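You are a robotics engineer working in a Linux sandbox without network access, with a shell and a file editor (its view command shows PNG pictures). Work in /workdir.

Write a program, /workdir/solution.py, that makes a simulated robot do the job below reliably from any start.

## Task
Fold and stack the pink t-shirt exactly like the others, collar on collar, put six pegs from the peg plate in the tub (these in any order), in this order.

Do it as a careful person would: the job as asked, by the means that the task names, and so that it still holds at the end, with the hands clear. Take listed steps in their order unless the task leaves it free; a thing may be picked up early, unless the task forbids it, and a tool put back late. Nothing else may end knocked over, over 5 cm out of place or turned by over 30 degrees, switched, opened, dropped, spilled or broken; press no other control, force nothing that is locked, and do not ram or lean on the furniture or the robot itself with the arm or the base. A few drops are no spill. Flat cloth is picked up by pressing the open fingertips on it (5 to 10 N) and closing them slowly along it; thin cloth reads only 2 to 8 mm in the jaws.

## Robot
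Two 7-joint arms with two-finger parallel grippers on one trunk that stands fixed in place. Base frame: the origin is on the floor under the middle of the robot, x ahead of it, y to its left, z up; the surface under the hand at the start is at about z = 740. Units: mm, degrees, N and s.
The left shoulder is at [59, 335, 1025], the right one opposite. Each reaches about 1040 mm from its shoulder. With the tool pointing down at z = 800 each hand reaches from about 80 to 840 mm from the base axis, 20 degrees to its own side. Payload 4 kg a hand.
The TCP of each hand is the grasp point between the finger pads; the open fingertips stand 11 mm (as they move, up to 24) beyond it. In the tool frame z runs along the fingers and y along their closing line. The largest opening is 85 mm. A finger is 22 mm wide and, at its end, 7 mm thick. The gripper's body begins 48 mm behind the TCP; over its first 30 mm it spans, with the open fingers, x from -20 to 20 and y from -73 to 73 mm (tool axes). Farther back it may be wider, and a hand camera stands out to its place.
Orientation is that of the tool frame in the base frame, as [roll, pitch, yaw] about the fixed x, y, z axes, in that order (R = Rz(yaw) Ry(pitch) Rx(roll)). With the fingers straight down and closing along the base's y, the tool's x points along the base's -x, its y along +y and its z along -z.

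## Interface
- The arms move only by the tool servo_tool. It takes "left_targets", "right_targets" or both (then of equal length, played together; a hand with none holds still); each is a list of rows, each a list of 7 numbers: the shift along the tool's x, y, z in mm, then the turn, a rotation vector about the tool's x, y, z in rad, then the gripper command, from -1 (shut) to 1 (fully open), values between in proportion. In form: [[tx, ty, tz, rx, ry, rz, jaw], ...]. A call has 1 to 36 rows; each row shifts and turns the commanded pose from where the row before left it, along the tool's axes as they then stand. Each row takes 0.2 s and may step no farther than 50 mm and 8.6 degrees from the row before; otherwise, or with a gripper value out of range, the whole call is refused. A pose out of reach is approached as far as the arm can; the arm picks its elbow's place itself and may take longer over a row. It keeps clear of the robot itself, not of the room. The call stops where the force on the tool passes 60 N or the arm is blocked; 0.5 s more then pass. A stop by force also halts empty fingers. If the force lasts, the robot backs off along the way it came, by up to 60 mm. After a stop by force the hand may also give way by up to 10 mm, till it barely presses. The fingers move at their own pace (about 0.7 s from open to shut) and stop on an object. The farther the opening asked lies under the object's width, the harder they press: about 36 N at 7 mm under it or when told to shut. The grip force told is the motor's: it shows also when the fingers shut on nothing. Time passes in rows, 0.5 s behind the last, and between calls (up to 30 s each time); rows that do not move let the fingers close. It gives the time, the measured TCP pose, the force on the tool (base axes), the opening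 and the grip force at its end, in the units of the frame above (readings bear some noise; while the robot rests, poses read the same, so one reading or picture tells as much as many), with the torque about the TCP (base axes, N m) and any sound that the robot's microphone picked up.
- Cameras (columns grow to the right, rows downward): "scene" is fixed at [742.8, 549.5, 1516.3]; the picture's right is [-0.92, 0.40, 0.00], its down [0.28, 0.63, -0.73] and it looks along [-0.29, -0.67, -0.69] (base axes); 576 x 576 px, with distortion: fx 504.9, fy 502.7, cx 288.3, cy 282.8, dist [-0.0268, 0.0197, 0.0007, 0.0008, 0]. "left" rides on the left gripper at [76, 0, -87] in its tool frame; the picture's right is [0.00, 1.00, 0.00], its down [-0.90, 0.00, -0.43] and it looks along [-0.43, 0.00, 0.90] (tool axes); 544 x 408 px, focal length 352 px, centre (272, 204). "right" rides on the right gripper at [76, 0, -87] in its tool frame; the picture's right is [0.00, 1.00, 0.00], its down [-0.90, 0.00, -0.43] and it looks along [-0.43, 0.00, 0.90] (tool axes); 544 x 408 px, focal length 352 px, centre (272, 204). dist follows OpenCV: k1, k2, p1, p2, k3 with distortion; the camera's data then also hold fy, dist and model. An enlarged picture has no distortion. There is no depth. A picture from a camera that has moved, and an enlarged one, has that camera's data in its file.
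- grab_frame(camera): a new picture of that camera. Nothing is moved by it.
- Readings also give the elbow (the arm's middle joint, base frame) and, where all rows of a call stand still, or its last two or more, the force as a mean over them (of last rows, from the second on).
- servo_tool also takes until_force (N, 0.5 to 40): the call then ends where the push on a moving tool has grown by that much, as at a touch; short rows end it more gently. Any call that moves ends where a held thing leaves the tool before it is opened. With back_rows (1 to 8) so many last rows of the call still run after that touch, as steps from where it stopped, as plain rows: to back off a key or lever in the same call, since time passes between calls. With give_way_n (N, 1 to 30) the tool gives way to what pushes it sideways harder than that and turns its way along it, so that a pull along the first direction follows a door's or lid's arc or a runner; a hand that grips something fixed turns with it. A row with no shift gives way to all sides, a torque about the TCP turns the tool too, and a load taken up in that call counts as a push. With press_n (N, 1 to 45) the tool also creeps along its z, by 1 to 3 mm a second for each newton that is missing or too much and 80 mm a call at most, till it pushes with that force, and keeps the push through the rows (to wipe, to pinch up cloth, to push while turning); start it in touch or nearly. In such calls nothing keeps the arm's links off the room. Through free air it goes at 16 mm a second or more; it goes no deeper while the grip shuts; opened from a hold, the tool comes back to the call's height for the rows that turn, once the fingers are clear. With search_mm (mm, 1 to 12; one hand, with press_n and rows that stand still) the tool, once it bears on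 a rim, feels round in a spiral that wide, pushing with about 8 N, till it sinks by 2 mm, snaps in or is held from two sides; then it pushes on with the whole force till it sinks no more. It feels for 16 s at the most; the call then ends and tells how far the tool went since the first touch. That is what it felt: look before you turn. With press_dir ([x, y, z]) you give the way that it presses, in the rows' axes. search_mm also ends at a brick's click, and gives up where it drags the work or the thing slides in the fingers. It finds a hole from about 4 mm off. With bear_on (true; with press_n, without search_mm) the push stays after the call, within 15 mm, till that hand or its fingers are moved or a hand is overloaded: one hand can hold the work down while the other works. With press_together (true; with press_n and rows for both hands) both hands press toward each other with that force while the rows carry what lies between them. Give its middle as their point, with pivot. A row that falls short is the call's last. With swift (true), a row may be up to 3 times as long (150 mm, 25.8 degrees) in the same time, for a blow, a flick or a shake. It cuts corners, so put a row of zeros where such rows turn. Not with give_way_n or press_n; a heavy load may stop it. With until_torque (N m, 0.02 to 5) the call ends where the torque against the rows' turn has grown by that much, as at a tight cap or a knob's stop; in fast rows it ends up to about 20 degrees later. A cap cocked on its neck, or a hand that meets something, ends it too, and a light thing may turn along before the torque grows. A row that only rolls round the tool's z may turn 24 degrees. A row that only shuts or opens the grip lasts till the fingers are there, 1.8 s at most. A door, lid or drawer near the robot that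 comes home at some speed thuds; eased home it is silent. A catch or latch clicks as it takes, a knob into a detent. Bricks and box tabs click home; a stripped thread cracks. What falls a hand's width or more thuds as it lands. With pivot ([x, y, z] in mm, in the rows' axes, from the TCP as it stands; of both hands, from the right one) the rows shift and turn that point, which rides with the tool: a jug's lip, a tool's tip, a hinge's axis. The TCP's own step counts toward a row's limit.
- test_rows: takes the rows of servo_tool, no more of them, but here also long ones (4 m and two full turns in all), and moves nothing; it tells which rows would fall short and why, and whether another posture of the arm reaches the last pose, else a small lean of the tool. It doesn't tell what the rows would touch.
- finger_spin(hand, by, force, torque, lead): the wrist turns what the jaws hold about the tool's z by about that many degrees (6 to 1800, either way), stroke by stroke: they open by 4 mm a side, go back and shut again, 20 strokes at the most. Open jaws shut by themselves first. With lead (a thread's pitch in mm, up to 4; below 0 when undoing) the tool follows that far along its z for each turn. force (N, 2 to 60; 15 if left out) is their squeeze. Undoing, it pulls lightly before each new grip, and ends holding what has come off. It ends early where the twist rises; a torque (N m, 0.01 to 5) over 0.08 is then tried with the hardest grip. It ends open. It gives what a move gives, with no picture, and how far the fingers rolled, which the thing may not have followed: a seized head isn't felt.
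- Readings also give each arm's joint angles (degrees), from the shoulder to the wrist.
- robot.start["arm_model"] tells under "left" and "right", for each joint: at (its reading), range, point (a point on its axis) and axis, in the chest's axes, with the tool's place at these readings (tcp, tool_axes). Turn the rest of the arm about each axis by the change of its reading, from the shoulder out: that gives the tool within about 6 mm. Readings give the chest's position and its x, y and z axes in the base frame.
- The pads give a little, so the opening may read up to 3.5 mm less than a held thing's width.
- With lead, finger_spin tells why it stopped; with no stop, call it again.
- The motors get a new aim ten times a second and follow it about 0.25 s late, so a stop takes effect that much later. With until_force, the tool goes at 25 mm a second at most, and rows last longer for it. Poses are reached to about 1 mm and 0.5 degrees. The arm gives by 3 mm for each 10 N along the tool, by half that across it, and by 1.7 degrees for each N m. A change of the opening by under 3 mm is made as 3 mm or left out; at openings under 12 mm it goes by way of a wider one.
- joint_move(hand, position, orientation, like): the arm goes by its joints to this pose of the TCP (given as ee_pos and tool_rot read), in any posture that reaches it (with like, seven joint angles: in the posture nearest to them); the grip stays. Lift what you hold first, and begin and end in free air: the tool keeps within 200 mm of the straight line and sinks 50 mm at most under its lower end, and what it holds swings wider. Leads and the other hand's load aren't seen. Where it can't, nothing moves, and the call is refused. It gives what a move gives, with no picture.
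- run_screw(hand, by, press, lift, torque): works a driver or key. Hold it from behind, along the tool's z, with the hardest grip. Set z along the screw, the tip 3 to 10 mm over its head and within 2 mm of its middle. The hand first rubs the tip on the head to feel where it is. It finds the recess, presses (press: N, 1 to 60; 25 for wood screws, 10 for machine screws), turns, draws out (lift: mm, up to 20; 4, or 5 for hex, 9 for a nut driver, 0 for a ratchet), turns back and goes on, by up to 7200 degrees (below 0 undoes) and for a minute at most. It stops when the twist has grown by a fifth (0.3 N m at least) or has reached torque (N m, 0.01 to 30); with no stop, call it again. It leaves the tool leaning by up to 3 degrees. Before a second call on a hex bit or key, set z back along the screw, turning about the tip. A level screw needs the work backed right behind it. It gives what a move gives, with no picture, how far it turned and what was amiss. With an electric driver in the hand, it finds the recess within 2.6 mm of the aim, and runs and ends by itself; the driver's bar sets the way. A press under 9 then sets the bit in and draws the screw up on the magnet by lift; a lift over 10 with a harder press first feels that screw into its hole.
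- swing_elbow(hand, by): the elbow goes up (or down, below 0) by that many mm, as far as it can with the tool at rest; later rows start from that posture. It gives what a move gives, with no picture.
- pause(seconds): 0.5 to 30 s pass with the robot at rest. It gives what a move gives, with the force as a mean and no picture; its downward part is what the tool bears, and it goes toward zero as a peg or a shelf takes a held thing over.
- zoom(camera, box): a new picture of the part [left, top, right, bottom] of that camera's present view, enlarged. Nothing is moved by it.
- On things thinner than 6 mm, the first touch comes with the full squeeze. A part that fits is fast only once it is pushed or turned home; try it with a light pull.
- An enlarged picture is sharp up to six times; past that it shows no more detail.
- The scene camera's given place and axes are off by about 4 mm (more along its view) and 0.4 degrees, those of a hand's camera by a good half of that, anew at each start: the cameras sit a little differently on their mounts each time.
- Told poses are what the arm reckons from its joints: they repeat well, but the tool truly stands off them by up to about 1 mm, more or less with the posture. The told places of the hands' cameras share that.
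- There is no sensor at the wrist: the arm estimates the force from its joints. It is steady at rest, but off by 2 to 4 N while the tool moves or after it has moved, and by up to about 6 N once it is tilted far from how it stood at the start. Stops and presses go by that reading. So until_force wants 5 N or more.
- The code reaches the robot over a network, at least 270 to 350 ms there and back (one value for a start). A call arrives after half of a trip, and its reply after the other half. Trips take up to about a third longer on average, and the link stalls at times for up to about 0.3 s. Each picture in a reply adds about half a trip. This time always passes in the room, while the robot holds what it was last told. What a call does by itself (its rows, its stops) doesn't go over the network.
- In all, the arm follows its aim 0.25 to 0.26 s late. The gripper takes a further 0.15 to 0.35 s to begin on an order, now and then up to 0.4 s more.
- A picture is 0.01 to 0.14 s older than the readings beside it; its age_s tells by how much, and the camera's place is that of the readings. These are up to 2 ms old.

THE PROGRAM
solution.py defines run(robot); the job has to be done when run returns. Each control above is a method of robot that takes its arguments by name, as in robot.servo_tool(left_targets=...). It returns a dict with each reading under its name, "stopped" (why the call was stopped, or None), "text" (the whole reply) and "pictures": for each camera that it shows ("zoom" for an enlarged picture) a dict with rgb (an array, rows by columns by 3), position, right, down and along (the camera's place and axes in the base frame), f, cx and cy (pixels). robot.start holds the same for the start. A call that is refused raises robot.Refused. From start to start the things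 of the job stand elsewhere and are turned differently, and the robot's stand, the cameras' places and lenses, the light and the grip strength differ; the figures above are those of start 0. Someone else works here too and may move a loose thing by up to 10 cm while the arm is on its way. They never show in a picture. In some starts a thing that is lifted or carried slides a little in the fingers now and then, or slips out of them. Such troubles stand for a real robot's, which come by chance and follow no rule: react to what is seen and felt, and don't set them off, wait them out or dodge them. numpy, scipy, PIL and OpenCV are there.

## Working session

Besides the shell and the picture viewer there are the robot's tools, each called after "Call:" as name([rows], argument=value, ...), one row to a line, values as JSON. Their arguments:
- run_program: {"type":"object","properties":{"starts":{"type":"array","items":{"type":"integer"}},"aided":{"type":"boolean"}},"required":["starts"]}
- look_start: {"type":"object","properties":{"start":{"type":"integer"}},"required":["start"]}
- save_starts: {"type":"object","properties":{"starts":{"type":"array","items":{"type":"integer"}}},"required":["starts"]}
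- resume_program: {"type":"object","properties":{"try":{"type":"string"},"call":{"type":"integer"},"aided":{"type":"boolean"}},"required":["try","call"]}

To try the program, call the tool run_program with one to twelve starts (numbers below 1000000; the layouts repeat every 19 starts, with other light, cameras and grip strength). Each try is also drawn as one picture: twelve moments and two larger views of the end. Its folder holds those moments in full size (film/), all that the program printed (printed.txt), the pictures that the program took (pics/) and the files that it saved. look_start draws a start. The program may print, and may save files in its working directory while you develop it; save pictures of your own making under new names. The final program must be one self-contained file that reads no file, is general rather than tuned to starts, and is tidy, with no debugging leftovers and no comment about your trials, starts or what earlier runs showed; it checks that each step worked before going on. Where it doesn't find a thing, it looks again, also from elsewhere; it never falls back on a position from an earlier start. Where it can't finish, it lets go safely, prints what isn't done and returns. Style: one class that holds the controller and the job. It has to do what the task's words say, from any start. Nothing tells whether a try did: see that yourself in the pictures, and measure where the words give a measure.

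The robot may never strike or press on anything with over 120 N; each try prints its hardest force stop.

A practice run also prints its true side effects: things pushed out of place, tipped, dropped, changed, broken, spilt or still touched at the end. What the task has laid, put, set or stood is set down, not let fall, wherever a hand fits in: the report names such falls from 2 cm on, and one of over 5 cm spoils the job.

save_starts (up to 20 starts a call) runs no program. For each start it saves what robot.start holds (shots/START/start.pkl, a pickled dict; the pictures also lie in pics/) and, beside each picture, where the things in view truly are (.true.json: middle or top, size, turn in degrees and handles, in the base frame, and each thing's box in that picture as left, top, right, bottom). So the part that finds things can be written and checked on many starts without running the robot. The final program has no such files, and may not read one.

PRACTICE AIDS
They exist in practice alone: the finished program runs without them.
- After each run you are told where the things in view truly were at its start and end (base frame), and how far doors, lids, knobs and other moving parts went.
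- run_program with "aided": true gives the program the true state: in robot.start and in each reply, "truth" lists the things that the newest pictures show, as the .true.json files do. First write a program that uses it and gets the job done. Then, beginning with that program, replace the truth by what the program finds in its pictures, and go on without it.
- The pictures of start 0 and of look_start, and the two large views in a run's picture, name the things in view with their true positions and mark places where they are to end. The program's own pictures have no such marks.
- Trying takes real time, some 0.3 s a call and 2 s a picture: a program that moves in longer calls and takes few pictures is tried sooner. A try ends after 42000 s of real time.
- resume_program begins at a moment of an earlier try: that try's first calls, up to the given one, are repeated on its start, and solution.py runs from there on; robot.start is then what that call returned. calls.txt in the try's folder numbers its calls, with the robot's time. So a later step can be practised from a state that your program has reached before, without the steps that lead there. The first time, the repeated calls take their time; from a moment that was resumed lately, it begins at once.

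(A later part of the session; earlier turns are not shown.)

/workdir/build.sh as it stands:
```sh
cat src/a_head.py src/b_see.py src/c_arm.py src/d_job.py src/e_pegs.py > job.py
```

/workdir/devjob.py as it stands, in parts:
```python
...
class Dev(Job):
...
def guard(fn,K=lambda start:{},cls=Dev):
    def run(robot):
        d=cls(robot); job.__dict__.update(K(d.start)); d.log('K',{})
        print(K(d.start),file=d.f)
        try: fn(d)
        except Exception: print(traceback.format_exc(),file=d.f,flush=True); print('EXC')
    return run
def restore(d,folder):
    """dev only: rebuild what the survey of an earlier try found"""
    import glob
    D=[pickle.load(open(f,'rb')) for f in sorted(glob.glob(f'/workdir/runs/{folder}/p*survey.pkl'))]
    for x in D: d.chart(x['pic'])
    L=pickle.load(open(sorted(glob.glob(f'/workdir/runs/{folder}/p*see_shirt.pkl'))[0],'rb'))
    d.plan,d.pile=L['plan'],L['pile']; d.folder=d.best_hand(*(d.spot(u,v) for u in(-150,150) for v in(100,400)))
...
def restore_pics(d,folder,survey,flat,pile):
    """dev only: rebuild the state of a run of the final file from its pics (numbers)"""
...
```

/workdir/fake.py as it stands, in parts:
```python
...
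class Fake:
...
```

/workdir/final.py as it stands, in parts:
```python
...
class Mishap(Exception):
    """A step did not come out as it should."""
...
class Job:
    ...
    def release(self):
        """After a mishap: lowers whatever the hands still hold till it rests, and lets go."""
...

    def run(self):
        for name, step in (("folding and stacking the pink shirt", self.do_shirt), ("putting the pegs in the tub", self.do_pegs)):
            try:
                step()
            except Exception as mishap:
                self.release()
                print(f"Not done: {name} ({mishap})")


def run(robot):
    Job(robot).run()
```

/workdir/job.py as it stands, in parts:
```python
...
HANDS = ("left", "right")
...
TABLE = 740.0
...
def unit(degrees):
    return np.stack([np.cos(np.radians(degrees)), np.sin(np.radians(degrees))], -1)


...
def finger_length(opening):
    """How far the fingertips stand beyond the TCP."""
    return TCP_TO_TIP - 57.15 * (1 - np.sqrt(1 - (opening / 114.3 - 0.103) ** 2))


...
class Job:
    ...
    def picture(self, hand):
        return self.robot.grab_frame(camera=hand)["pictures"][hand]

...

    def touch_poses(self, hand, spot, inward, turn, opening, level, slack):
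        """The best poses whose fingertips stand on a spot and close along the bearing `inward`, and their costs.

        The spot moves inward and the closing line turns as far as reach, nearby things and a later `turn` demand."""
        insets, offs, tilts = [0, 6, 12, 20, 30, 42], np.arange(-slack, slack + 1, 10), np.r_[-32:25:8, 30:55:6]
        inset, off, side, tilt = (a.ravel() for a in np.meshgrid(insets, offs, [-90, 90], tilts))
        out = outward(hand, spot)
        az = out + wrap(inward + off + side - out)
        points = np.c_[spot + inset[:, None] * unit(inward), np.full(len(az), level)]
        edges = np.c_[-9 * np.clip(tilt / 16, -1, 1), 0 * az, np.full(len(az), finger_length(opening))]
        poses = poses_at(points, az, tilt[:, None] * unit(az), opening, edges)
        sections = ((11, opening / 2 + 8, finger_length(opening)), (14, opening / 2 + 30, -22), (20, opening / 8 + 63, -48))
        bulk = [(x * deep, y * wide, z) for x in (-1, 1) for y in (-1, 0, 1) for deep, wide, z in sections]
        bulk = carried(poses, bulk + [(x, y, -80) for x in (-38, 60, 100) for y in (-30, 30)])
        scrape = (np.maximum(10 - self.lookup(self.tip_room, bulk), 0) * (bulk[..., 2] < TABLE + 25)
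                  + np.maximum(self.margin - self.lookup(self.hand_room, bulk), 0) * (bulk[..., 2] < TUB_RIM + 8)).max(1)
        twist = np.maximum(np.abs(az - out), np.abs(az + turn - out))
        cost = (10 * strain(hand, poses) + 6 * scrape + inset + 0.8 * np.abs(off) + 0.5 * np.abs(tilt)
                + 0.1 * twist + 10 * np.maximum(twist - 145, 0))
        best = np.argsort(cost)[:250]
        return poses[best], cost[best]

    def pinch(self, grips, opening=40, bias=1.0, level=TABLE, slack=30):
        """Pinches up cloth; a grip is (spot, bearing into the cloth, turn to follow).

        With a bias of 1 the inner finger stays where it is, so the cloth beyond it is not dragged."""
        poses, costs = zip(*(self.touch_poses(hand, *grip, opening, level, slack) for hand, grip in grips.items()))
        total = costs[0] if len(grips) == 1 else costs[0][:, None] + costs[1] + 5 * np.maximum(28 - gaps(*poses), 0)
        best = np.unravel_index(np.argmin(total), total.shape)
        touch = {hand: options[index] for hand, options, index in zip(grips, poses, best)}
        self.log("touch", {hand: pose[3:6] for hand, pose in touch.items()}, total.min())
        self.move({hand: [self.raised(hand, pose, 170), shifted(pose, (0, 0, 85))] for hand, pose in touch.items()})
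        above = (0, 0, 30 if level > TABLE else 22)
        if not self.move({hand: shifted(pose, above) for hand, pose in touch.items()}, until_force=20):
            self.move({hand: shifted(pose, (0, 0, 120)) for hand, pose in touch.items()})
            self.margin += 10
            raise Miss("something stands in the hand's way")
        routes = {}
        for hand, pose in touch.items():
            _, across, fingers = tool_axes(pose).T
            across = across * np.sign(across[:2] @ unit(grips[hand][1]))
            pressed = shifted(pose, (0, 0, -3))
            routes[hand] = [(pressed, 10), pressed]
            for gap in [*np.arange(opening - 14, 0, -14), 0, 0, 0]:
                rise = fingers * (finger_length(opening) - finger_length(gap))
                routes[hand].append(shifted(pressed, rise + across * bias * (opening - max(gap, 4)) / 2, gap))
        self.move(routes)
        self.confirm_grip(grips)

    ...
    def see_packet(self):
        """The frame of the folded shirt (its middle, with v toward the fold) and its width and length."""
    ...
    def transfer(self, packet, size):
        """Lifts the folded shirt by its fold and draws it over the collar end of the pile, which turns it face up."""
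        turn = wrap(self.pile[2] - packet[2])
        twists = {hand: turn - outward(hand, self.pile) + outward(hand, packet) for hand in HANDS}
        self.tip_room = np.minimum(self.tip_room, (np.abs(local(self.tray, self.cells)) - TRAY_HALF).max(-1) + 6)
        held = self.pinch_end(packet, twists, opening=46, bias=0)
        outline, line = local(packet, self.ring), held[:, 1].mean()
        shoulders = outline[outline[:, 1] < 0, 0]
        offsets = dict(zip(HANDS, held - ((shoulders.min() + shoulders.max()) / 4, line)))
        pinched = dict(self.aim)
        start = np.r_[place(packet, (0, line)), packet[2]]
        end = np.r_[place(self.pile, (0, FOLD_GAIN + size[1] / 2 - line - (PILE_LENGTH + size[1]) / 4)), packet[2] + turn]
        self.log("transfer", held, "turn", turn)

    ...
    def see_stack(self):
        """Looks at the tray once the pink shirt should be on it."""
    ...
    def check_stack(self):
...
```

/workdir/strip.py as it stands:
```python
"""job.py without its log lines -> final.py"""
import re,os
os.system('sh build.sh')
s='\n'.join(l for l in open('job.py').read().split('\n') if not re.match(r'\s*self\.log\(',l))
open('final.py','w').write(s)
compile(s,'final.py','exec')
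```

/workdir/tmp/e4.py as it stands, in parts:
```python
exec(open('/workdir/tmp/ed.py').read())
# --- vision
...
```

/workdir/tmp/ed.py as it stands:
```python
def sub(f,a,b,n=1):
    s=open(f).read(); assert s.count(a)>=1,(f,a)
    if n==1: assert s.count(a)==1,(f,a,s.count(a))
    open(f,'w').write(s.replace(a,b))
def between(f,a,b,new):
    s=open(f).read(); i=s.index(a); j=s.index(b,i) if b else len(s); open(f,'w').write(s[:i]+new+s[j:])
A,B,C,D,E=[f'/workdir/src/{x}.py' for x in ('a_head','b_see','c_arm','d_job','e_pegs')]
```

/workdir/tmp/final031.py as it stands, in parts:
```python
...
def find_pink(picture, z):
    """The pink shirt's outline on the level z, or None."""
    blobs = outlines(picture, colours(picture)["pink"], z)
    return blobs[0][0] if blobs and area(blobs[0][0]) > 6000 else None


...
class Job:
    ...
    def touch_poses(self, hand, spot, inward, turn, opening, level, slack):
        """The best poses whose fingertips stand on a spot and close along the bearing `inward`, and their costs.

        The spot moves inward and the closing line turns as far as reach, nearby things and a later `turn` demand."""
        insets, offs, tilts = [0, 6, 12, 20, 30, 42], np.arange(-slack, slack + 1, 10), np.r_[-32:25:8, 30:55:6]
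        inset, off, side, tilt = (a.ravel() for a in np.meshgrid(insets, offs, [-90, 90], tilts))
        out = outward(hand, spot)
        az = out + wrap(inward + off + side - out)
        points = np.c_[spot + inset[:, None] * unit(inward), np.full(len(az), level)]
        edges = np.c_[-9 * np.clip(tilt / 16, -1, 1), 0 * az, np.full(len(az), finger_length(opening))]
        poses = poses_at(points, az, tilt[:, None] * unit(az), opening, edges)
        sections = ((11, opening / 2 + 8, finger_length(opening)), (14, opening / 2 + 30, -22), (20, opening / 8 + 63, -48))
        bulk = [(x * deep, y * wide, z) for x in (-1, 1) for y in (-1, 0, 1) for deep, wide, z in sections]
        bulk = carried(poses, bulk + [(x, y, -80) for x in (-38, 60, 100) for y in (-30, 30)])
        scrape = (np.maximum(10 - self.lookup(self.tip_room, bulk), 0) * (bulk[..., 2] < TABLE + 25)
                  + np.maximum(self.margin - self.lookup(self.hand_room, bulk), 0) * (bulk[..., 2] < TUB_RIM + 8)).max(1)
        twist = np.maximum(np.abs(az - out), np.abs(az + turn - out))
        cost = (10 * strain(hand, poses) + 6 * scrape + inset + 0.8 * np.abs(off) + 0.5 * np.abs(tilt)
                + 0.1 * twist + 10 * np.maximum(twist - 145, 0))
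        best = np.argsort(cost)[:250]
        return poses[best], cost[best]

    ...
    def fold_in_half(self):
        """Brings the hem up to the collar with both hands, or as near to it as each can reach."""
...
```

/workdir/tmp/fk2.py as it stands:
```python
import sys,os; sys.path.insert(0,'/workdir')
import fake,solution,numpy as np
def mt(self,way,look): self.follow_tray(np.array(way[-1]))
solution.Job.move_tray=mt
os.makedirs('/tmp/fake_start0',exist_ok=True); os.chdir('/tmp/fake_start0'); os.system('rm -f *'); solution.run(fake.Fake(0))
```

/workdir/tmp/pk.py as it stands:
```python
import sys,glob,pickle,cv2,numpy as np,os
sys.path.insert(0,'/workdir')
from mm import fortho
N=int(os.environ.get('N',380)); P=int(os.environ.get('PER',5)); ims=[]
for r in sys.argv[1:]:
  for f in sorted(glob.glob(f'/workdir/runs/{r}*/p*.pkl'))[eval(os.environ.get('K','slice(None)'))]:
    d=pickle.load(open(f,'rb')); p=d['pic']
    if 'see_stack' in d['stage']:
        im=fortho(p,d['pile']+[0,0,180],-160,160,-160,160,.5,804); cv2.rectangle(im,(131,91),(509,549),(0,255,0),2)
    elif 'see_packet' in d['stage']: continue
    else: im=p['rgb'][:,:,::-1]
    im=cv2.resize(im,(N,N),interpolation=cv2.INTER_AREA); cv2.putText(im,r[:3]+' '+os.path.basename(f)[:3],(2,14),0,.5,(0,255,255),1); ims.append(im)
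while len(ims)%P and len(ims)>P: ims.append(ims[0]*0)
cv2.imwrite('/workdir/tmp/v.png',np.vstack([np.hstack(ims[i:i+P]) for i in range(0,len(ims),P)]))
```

View /workdir/tmp/v.png

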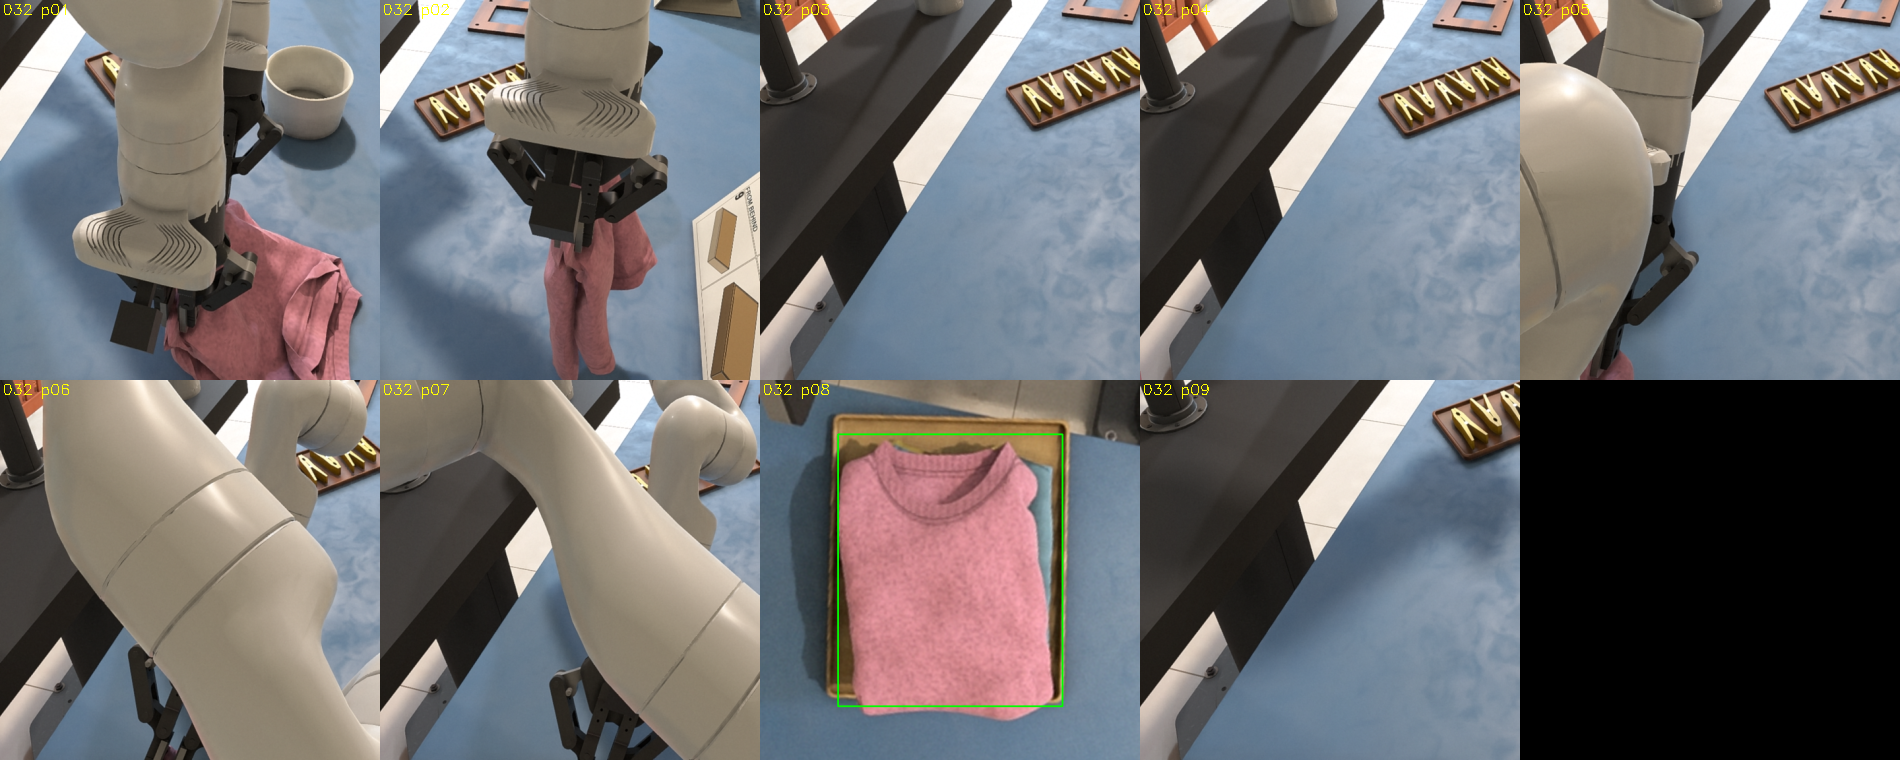

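```bash
cd /workdir && ls runs/032_start356/film && python3 - <<'E'
import cv2,glob,numpy as np
F=sorted(glob.glob('/workdir/runs/032_start356/film/*.png')); print(cv2.imread(F[0]).shape)
E
```

```text
00_0s.png
01_29s.png
02_60s.png
03_88s.png
04_117s.png
05_155s.png
06_187s.png
07_235s.png
08_292s.png
09_339s.png
10_350s.png
11_366s.png
(400, 640, 3)
```

View /workdir/runs/032_start356/film.png

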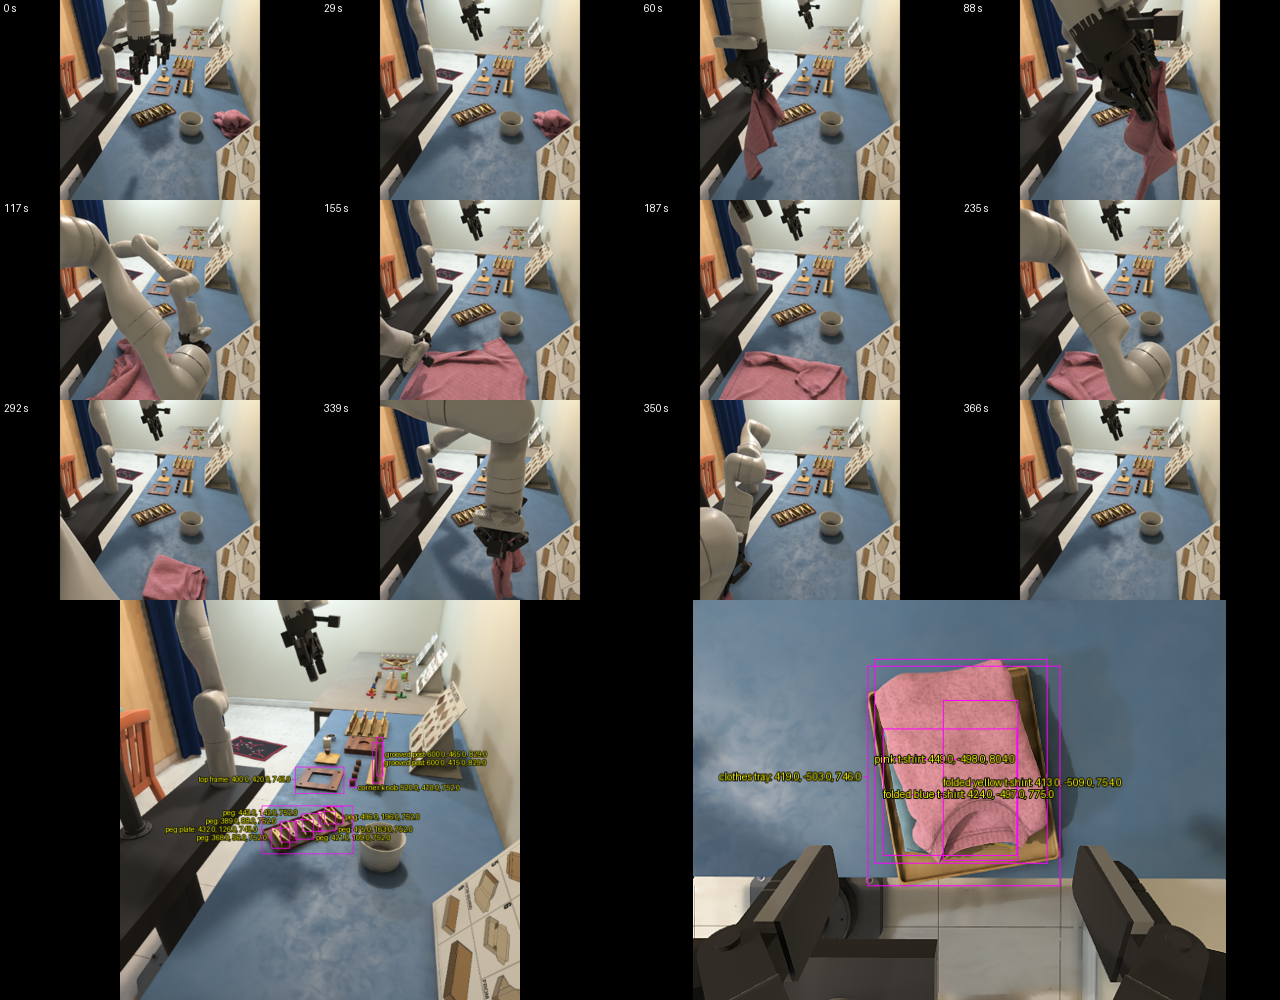

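```bash
cd /workdir && cat > tmp/watch.py <<'E'
import sys; sys.path.insert(0,'/workdir')
from devjob import *
class Watch(Dev):
    watch=False
    def move(s,routes,step=48.0,resumes=8,**o):
        if not s.watch or not all(isinstance(r,list) for r in routes.values()) or step not in (40,30): return Dev.move(s,routes,step,resumes,**o)
        n=len(routes['left']); cuts=[0,1,2,n] if step==40 else [0,2,3,n]
        for a,b in zip(cuts,cuts[1:]):
            Dev.move(s,{h:r[a:b] for h,r in routes.items()},step,resumes,**o)
            if b<n or step==40:
                for h in HANDS: s.picture(h)
        return True
STATE={356:((5,6,11,17,20),64,138)}
def go(d):
    restore_pics(d,f'031_start{d.start}',*STATE[d.start])
    pk=d.see_packet(); d.watch=WATCH; d.transfer(*pk); d.watch=False
    d.see_stack(); d.check_stack()
run=guard(go,cls=Watch)
E
(cat tmp/watch.py; echo WATCH=True) > solution.py
```

```text
(no output)
```

Call:
resume_program(try="031_start356", call=109)

```text
start 356: the program ran to its end; ended at 361 s after 26 calls; force stops 0; side effects: clothes tray was pushed out of place; picture: runs/033_start356/film.png
truly, at the start (base frame, mm): pink t-shirt middle [864.0, 110.0, 772.0], its own corners (two of the hem, then the upper outer ends) [[943.0, 112.0, 741.0], [870.0, 106.0, 741.0], [818.0, 211.0, 741.0], [916.0, 31.0, 741.0]], the middle of its top edge [781.0, 136.0, 745.0], 20% lying open; peg middle [496.0, 196.0, 752.0], turned 135.0 degrees; tub top [646.0, 45.0, 744.0], turned -8.0 degrees; peg middle [443.0, 142.0, 752.0], turned 139.0 degrees; peg middle [389.0, 88.0, 752.0], turned 132.0 degrees; peg middle [368.0, 56.0, 752.0], turned -42.0 degrees; peg middle [421.0, 109.0, 752.0], turned -45.0 degrees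; peg middle [475.0, 163.0, 752.0], turned -47.0 degrees; grooved post middle [600.0, 415.0, 829.0], turned -90.0 degrees; grooved post middle [600.0, 465.0, 829.0], turned -90.0 degrees; corner knob middle [520.0, 410.0, 752.0], turned -90.0 degrees; top frame middle [400.0, 420.0, 745.0], turned -90.0 degrees; peg plate middle [432.0, 126.0, 745.0], turned -45.0 degrees; corner knob middle [520.0, 465.0, 752.0], turned -90.0 degrees; grooved post middle [600.0, 515.0, 829.0], turned -90.0 degrees; corner knob middle [520.0, 520.0, 752.0], turned -90.0 degrees
truly, at the end (base frame, mm): pink t-shirt middle [446.0, -501.0, 804.0], its own corners (two of the hem, then the upper outer ends) [[386.0, -552.0, 798.0], [376.0, -478.0, 795.0], [408.0, -544.0, 814.0], [381.0, -492.0, 810.0]], the middle of its top edge [324.0, -524.0, 787.0], 27% lying open; peg middle [496.0, 196.0, 752.0], turned 135.0 degrees; peg middle [443.0, 142.0, 752.0], turned 139.0 degrees; peg middle [389.0, 88.0, 752.0], turned 132.0 degrees; peg middle [368.0, 56.0, 752.0], turned -42.0 degrees; peg middle [421.0, 109.0, 752.0], turned -45.0 degrees; peg middle [475.0, 163.0, 752.0], turned -47.0 degrees; folded blue t-shirt middle [424.0, -497.0, 775.0], turned 101.0 degrees; folded yellow t-shirt middle [413.0, -509.0, 754.0], turned 98.0 degrees; clothes tray middle [419.0, -503.0, 746.0], turned 100.0 degrees; grooved post middle [600.0, 415.0, 829.0], turned -90.0 degrees; grooved post middle [600.0, 465.0, 829.0], turned -90.0 degrees; peg plate middle [432.0, 126.0, 745.0], turned -45.0 degrees; corner knob middle [520.0, 410.0, 752.0], turned -90.0 degrees; top frame middle [400.0, 420.0, 745.0], turned -90.0 degrees
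```

```bash
cd /workdir && cp tmp/final031.py solution.py; grep '^>' runs/033_start356/log.txt; PER=4 N=440 python3 tmp/pk.py 033
```

```text
> K {}
> packet [628 -265 178] [179 220] in frame [-90 6] [93 226]
> touch {l[-92 -0.75 -24] r[-92 -0.00 -0.00]} 26
> transfer [[57 88] [-65 90]] turn 13
> laid {l[-79 -10 -46] r[-79 -34 -7]}
> tray moved [-0.10 -0.30 0.13]
> stacked [428 -498 -169] [[3 9] [-11 -3]] fill 0.89
```

View /workdir/tmp/v.png

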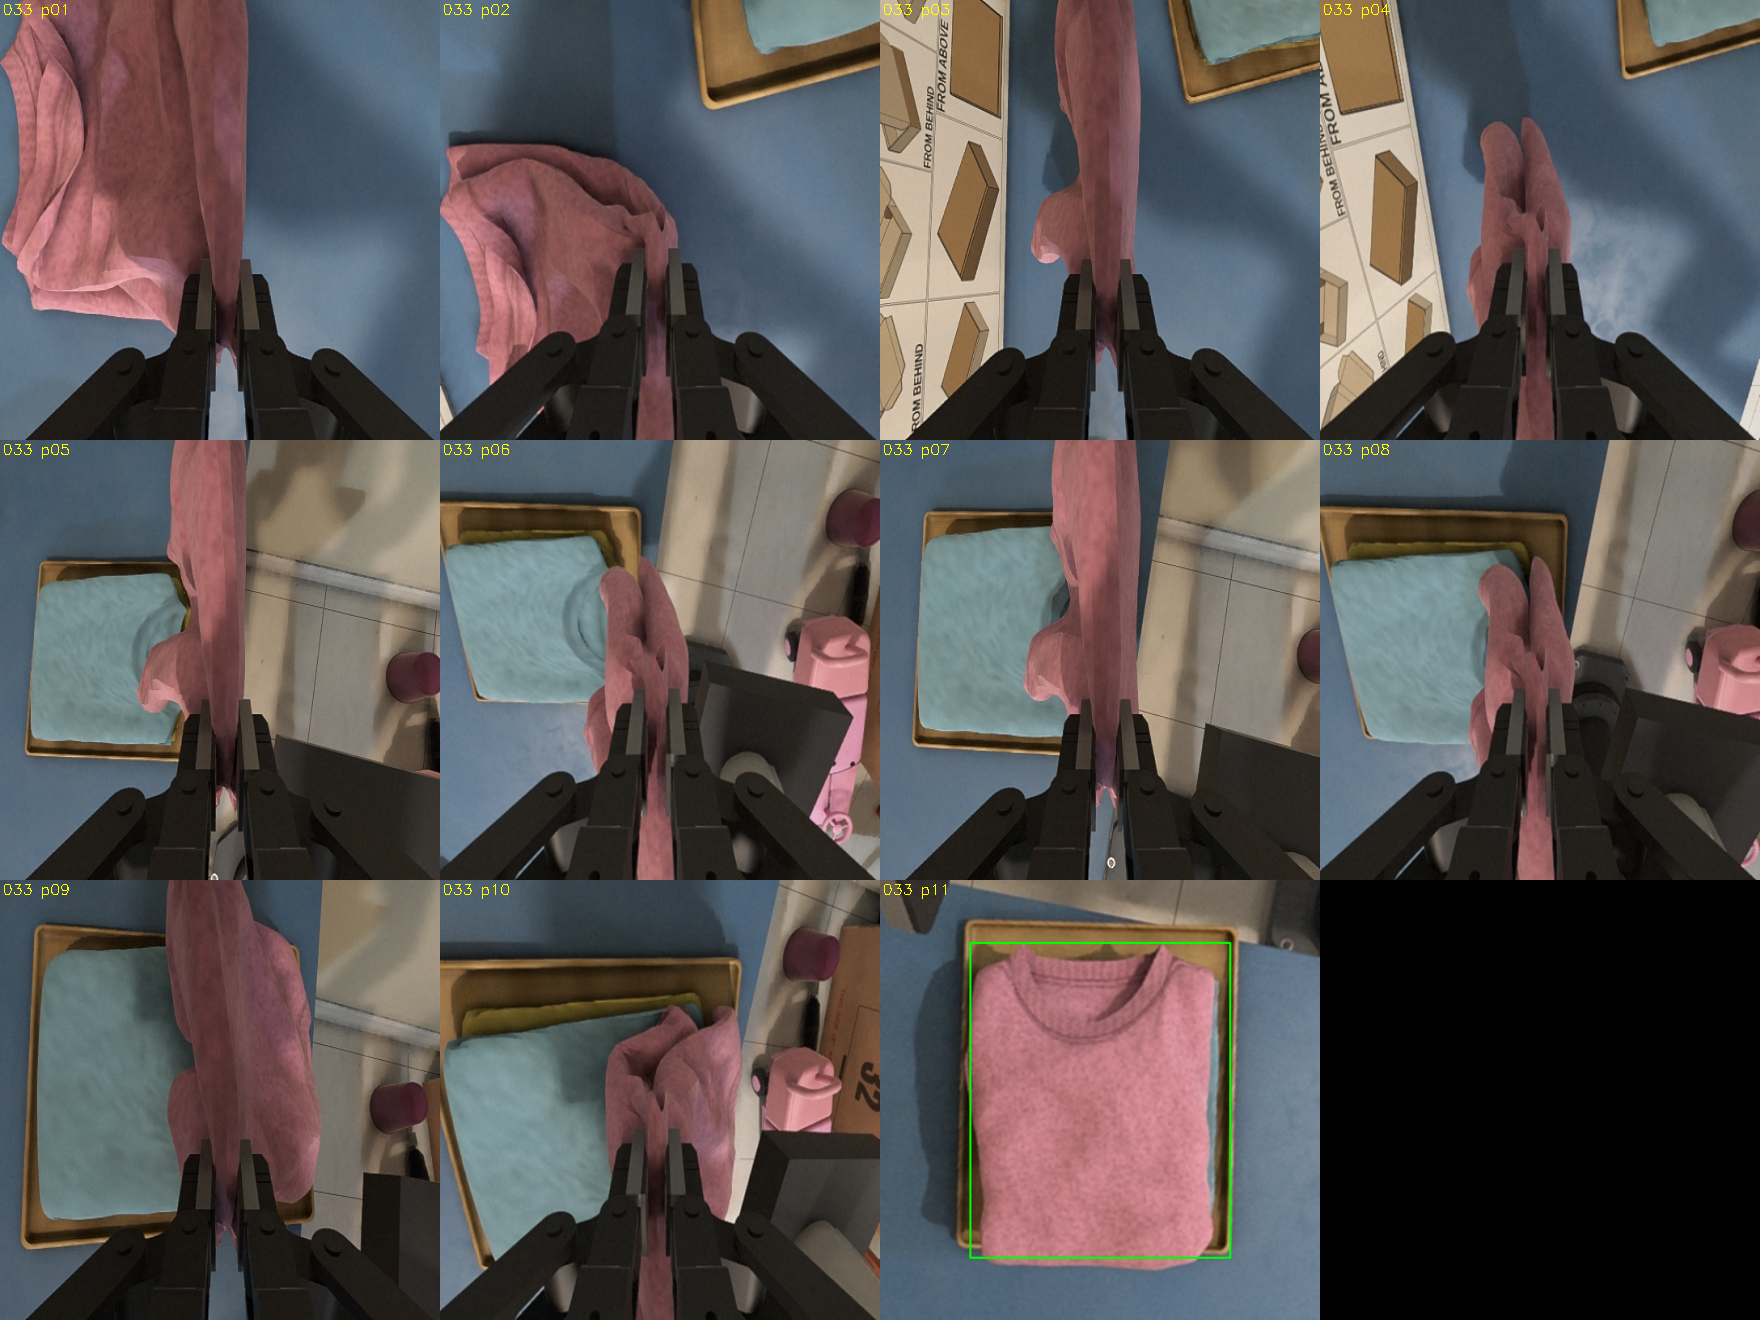

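```bash
cd /workdir && python3 - <<'E'
exec(open('tmp/ed.py').read())
sub(D,"def touch_poses(self, hand, spot, inward, turn, opening, level, slack):","def touch_poses(self, hand, spot, inward, turn, opening, level, slack, centred):")
sub(D,'''        The spot moves inward and the closing line turns as far as reach, nearby things and a later `turn` demand."""''',
'''        The spot moves inward and the closing line turns as far as reach, nearby things and a later `turn` demand.
        Leaning fingers touch with one edge: that edge comes on the spot, or their middle if `centred`."""''')
sub(D,'''        points = np.c_[spot + inset[:, None] * unit(inward), np.full(len(az), level)]
        edges = np.c_[-9 * np.clip(tilt / 16, -1, 1), 0 * az, np.full(len(az), finger_length(opening))]
''','''        edges = np.c_[-9 * np.clip(tilt / 16, -1, 1), 0 * az, np.full(len(az), finger_length(opening))]
        points = np.c_[spot + inset[:, None] * unit(inward) + centred * edges[:, :1] * unit(az), np.full(len(az), level)]
''')
sub(D,"level=TABLE, slack=30):","level=TABLE, slack=30, centred=False):")
sub(D,"opening, level, slack) for hand","opening, level, slack, centred) for hand")
sub(D,"twists, opening=46, bias=0)","twists, opening=46, bias=0, centred=True)")
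s=open('tmp/watch.py').read()
s=s.replace("cuts=[0,1,2,n] if step==40 else [0,2,3,n]","cuts=[0,n] if step==40 else [0,n]").replace("for h in HANDS: s.picture(h)","for h in HANDS: s.picture(h)")
open('tmp/watch.py','w').write(s)
E
sh build.sh; (cat tmp/watch.py; echo WATCH=True) > solution.py
```

```text
(no output)
```

Call:
resume_program(try="031_start356", call=109)

```text
start 356: the program ran to its end; ended at 352 s after 14 calls; force stops 0; side effects: clothes tray was pushed out of place; picture: runs/034_start356/film.png
truly, at the start (base frame, mm): pink t-shirt middle [864.0, 110.0, 772.0], its own corners (two of the hem, then the upper outer ends) [[943.0, 112.0, 741.0], [870.0, 106.0, 741.0], [818.0, 211.0, 741.0], [916.0, 31.0, 741.0]], the middle of its top edge [781.0, 136.0, 745.0], 20% lying open; peg middle [496.0, 196.0, 752.0], turned 135.0 degrees; tub top [646.0, 45.0, 744.0], turned -8.0 degrees; peg middle [443.0, 142.0, 752.0], turned 139.0 degrees; peg middle [389.0, 88.0, 752.0], turned 132.0 degrees; peg middle [368.0, 56.0, 752.0], turned -42.0 degrees; peg middle [421.0, 109.0, 752.0], turned -45.0 degrees; peg middle [475.0, 163.0, 752.0], turned -47.0 degrees; grooved post middle [600.0, 415.0, 829.0], turned -90.0 degrees; grooved post middle [600.0, 465.0, 829.0], turned -90.0 degrees; corner knob middle [520.0, 410.0, 752.0], turned -90.0 degrees; top frame middle [400.0, 420.0, 745.0], turned -90.0 degrees; peg plate middle [432.0, 126.0, 745.0], turned -45.0 degrees; corner knob middle [520.0, 465.0, 752.0], turned -90.0 degrees; grooved post middle [600.0, 515.0, 829.0], turned -90.0 degrees; corner knob middle [520.0, 520.0, 752.0], turned -90.0 degrees
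truly, at the end (base frame, mm): pink t-shirt middle [445.0, -494.0, 804.0], its own corners (two of the hem, then the upper outer ends) [[380.0, -542.0, 797.0], [377.0, -477.0, 800.0], [414.0, -540.0, 814.0], [386.0, -492.0, 813.0]], the middle of its top edge [325.0, -510.0, 787.0], 26% lying open; peg middle [496.0, 196.0, 752.0], turned 135.0 degrees; peg middle [443.0, 142.0, 752.0], turned 139.0 degrees; peg middle [389.0, 88.0, 752.0], turned 132.0 degrees; peg middle [368.0, 56.0, 752.0], turned -42.0 degrees; peg middle [421.0, 109.0, 752.0], turned -45.0 degrees; peg middle [475.0, 163.0, 752.0], turned -47.0 degrees; folded blue t-shirt middle [424.0, -497.0, 775.0], turned 101.0 degrees; folded yellow t-shirt middle [413.0, -509.0, 754.0], turned 98.0 degrees; clothes tray middle [419.0, -503.0, 746.0], turned 100.0 degrees; grooved post middle [600.0, 415.0, 829.0], turned -90.0 degrees; grooved post middle [600.0, 465.0, 829.0], turned -90.0 degrees; peg plate middle [432.0, 126.0, 745.0], turned -45.0 degrees; corner knob middle [520.0, 410.0, 752.0], turned -90.0 degrees; top frame middle [400.0, 420.0, 745.0], turned -90.0 degrees
```

```bash
cd /workdir && cp tmp/final031.py solution.py; grep '^>' runs/034_start356/log.txt; PER=4 N=400 python3 tmp/pk.py 034
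```

```text
> K {}
> packet [628 -264 178] [179 220] in frame [-90 6] [94 227]
> touch {l[-92 -0.25 -8] r[-92 0.50 16]} 26
> transfer [[65 88] [-66 90]] turn 13
> laid {l[-79 -5 -43] r[-79 -29 9]}
> tray moved [-0.21 0.05 0.18]
> stacked [428 -498 -169] [[-1.39 9] [-2 -4]] fill 0.86
```

View /workdir/tmp/v.png

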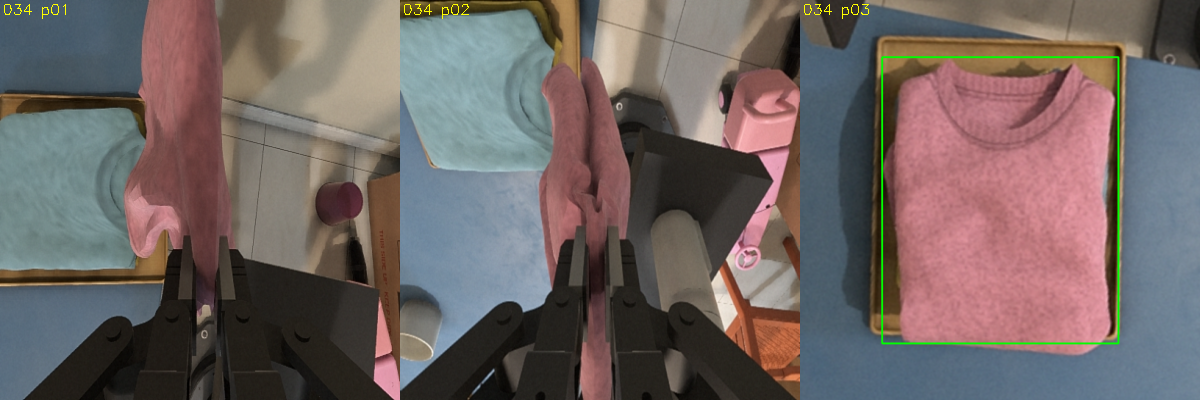

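```bash
cd /workdir && cp tmp/final031.py solution.py && cat > tmp/grips.py <<'E'
# which leans does pinch_end choose (half fold, transfer) on the pictures of run 028?
import sys,os,glob,pickle; sys.path.insert(0,'/workdir')
from devjob import *
import fake
os.makedirs('/tmp/x_start14',exist_ok=True); os.chdir('/tmp/x_start14')
class Stop(Exception): pass
class G(Dev):
    def log(s,*a):
        if a[0]=='touch': s.out=' '.join(str(np.round(v).astype(int)) for v in a[1].values())+f' {a[2]:.0f}'; raise Stop
for r in sorted(glob.glob('/workdir/runs/028_*')):
    st=int(r[-3:]); d=G(fake.Fake(st)); restore(d,os.path.basename(r)); D=[pickle.load(open(f,'rb')) for f in sorted(glob.glob(r+'/p*.pkl'))]
    x=[x for x in D if 'fold_sleeve' in x['stage'] or 'fold_hem_corner' in x['stage']][-1]; d.frame=x['frame']; d.ring=find_pink(x['pic'],TABLE+6)
    try: d.fold_in_half()
    except Stop: a=d.out
    x=[x for x in D if 'see_packet' in x['stage']]; b=''
    if x:
        x=x[-1]; d.ring=find_pink(x['pic'],TABLE+6); d.pile=x['pile']; d.tray=x['pile'].copy(); d.see_shirt=lambda:None
        try: d.transfer(*d.see_packet())
        except Stop: b=d.out
    print(st,a,'|',b)
E
python3 tmp/grips.py; python3 - <<'E'
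exec(open('/workdir/tmp/ed.py').read())
sub(D,"0.5 * np.abs(tilt)\n","0.5 * np.abs(tilt) - 0.01 * tilt\n")
E
sh build.sh; python3 tmp/grips.py
```

```text
305 [-93   0  -8] [-93   1  32] 31 | 
307 [-90   0 -30] [-90   0   0] 26 | [-88   0  -8] [-98   2  16] 33
309 [88  0  0] [-92   0   8] 32 | [-98  -1  -8] [-98   2  16] 32
310 [-80   5 -30] [-80   0   0] 21 | [-77  11 -47] [-77   0   0] 32
311 [88  0  0] [-92   0   8] 32 | [-92   0   0] [-92   1  24] 29
313 [-90   0  -8] [-90   0  32] 37 | [-90   0 -16] [-90   0   8] 24
315 [-74  13 -46] [-74   0   0] 26 | [-74  14 -46] [-74   0   0] 41
316 [-91   0  -8] [-91   1  32] 30 | [-90   0 -16] [-90   0   8] 24
321 [-86   2 -30] [-86   0   0] 25 | [-84   2 -16] [-84   0   0] 19
322 [-86   1 -16] [-86  -2  24] 29 | [-83   3 -24] [-83   0   0] 22
329 [-82   4 -30] [-82   0   0] 21 | [-74  13 -46] [-84   0   0] 51
334 [-78   8 -35] [-78   0   0] 21 | [-78  10 -47] [-78   0   0] 30
305 [-93   0  -8] [-93   1  32] 31 | 
307 [-90   0 -30] [-90   0   0] 26 | [-88   1 -24] [-98   0   0] 33
309 [88  0  0] [-92   0   8] 32 | [-98  -4 -24] [-98   0   0] 32
310 [-80   5 -30] [-80   0   0] 21 | [-77  11 -47] [-77   0   0] 32
311 [-92  -1 -30] [-92   0   0] 32 | [-92  -1 -24] [-92   0   0] 29
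313 [-90   0  -8] [-90   0  32] 37 | [-90   0 -24] [-90   0   0] 24
315 [-74  13 -46] [-74   0   0] 26 | [-74  14 -46] [-74   0   0] 41
316 [-91   0  -8] [-91   1  32] 30 | [-90   0 -24] [-90   0   0] 24
321 [-86   2 -30] [-86   0   0] 24 | [-84   2 -16] [-84   0   0] 19
322 [-86   2 -24] [-86  -1  16] 28 | [-83   3 -24] [-83   0   0] 22
329 [-82   4 -30] [-82   0   0] 21 | [-74  13 -46] [-84   0   0] 50
334 [-78   8 -35] [-78   0   0] 20 | [-78  10 -47] [-78   0   0] 30
```

```bash
cd /workdir && sed 's/centred=True/centred=False/' -i job.py && python3 tmp/grips.py | cut -d'|' -f2 | tr '\n' ';'; sh build.sh; echo; sed -n '/def check_stack/,/def do_shirt/p' src/d_job.py
```

```text
 ; [-88   1 -24] [-88   0   8] 28; [-98  -4 -24] [-98   0   0] 32; [-77  11 -47] [-77   0   0] 32; [-92  -1 -24] [-92   0   0] 29; [-90   0 -24] [-90   0   0] 24; [-74  14 -46] [-74   2  -8] 39; [-90   0 -24] [-90   0   0] 24; [-84   3 -24] [-84   0   0] 23; [-83   3 -30] [-83   0   0] 25; [-74  13 -46] [-84   0   0] 50; [-78  10 -47] [-78   0   0] 30;
    def check_stack(self):
        if self.ring is None:
            raise Mishap("the shirt is not on the pile")
        outline = local(self.pile, self.ring)
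        beyond = np.array([-outline.min(0), outline.max(0)]) - (PILE_WIDTH / 2, PILE_LENGTH / 2)
        self.log("stacked", self.pile, beyond, "fill", area(self.ring) / np.prod(box(self.ring)[1:3]))
        if np.abs(beyond).max() > 25:
            raise Mishap("the shirt does not lie square on the pile")

    def stack(self):
        """The pile stands out of one hand's reach and faces away, so its tray is fetched and put back afterwards."""
        self.see_pile()
        home, way = self.tray, self.plan_tray(*self.see_packet())
        try:
            self.move_tray(way, self.see_pile)
            self.retry(lambda: self.transfer(*self.see_packet()), self.see_pile)
            self.see_stack()
            self.retry(self.draw_onto_pile, self.see_stack)
        except Mishap:
            self.release()
            self.see_stack()
            raise
        finally:
            self.move_tray([way[1], way[0], home] if abs(self.tray[2] - home[2]) > 30 else [home], self.see_stack)
        self.check_stack()

    def do_shirt(self):
```

```bash
cd /workdir && python3 - <<'E'
exec(open('/workdir/tmp/ed.py').read())
sub(D,'''            raise Mishap("the shirt does not lie square on the pile")''','''            print(f"Not done: squaring the pink shirt on the pile (an edge is {np.abs(beyond).max():.0f} mm off)")''')
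between(E,"    def run(self):","\n\ndef run(robot)",'''    def run(self):
        """Takes the steps in their order, and stops at one that cannot be finished."""
        steps = {"folding and stacking the pink shirt": self.do_shirt, "putting the pegs in the tub": self.do_pegs}
        for name in list(steps):
            try:
                steps[name]()
            except Exception as mishap:
                self.release()
                print(f"Not done: {', '.join(steps)} ({mishap})")
                return
            del steps[name]
''')
E
python3 mk.py && python3 tmp/fk2.py; python3 fake.py 6; grep -c Error /tmp/fake_start0/log.txt; python3 strip.py && diff tmp/final031.py final.py; cp final.py solution.py; cp final.py tmp/final035.py; rm -rf tmp/src035; cp -r src tmp/src035
```

```text
Not done: folding and stacking the pink shirt, putting the pegs in the tub (the shirt is not on the pile)
Not done: folding and stacking the pink shirt, putting the pegs in the tub (the tray would not move)
6 290
0
615c615
<     def touch_poses(self, hand, spot, inward, turn, opening, level, slack):
---
>     def touch_poses(self, hand, spot, inward, turn, opening, level, slack, centred):
618c618,619
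<         The spot moves inward and the closing line turns as far as reach, nearby things and a later `turn` demand."""
---
>         The spot moves inward and the closing line turns as far as reach, nearby things and a later `turn` demand.
>         Leaning fingers touch with one edge: that edge comes on the spot, or their middle if `centred`."""
623d623
<         points = np.c_[spot + inset[:, None] * unit(inward), np.full(len(az), level)]
624a625
>         points = np.c_[spot + inset[:, None] * unit(inward) + centred * edges[:, :1] * unit(az), np.full(len(az), level)]
632c633
<         cost = (10 * strain(hand, poses) + 6 * scrape + inset + 0.8 * np.abs(off) + 0.5 * np.abs(tilt)
---
>         cost = (10 * strain(hand, poses) + 6 * scrape + inset + 0.8 * np.abs(off) + 0.5 * np.abs(tilt) - 0.01 * tilt
637c638
<     def pinch(self, grips, opening=40, bias=1.0, level=TABLE, slack=30):
---
>     def pinch(self, grips, opening=40, bias=1.0, level=TABLE, slack=30, centred=False):
641c642
<         poses, costs = zip(*(self.touch_poses(hand, *grip, opening, level, slack) for hand, grip in grips.items()))
---
>         poses, costs = zip(*(self.touch_poses(hand, *grip, opening, level, slack, centred) for hand, grip in grips.items()))
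995c996
<         held = self.pinch_end(packet, twists, opening=46, bias=0)
---
>         held = self.pinch_end(packet, twists, opening=46, bias=0, centred=True)
1060c1061
<             raise Mishap("the shirt does not lie square on the pile")
---
>             print(f"Not done: squaring the pink shirt on the pile (an edge is {np.abs(beyond).max():.0f} mm off)")
1184c1185,1187
<         for name, step in (("folding and stacking the pink shirt", self.do_shirt), ("putting the pegs in the tub", self.do_pegs)):
---
>         """Takes the steps in their order, and stops at one that cannot be finished."""
>         steps = {"folding and stacking the pink shirt": self.do_shirt, "putting the pegs in the tub": self.do_pegs}
>         for name in list(steps):
1186c1189
<                 step()
---
>                 steps[name]()
1189c1192,1194
<                 print(f"Not done: {name} ({mishap})")
---
>                 print(f"Not done: {', '.join(steps)} ({mishap})")
>                 return
>             del steps[name]
```

```bash
cd /workdir && cmp solution.py tmp/final035.py && echo same && wc -l solution.py && python3 -c "import ast;ast.parse(open('solution.py').read())"
```

```text
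same
1198 solution.py
```

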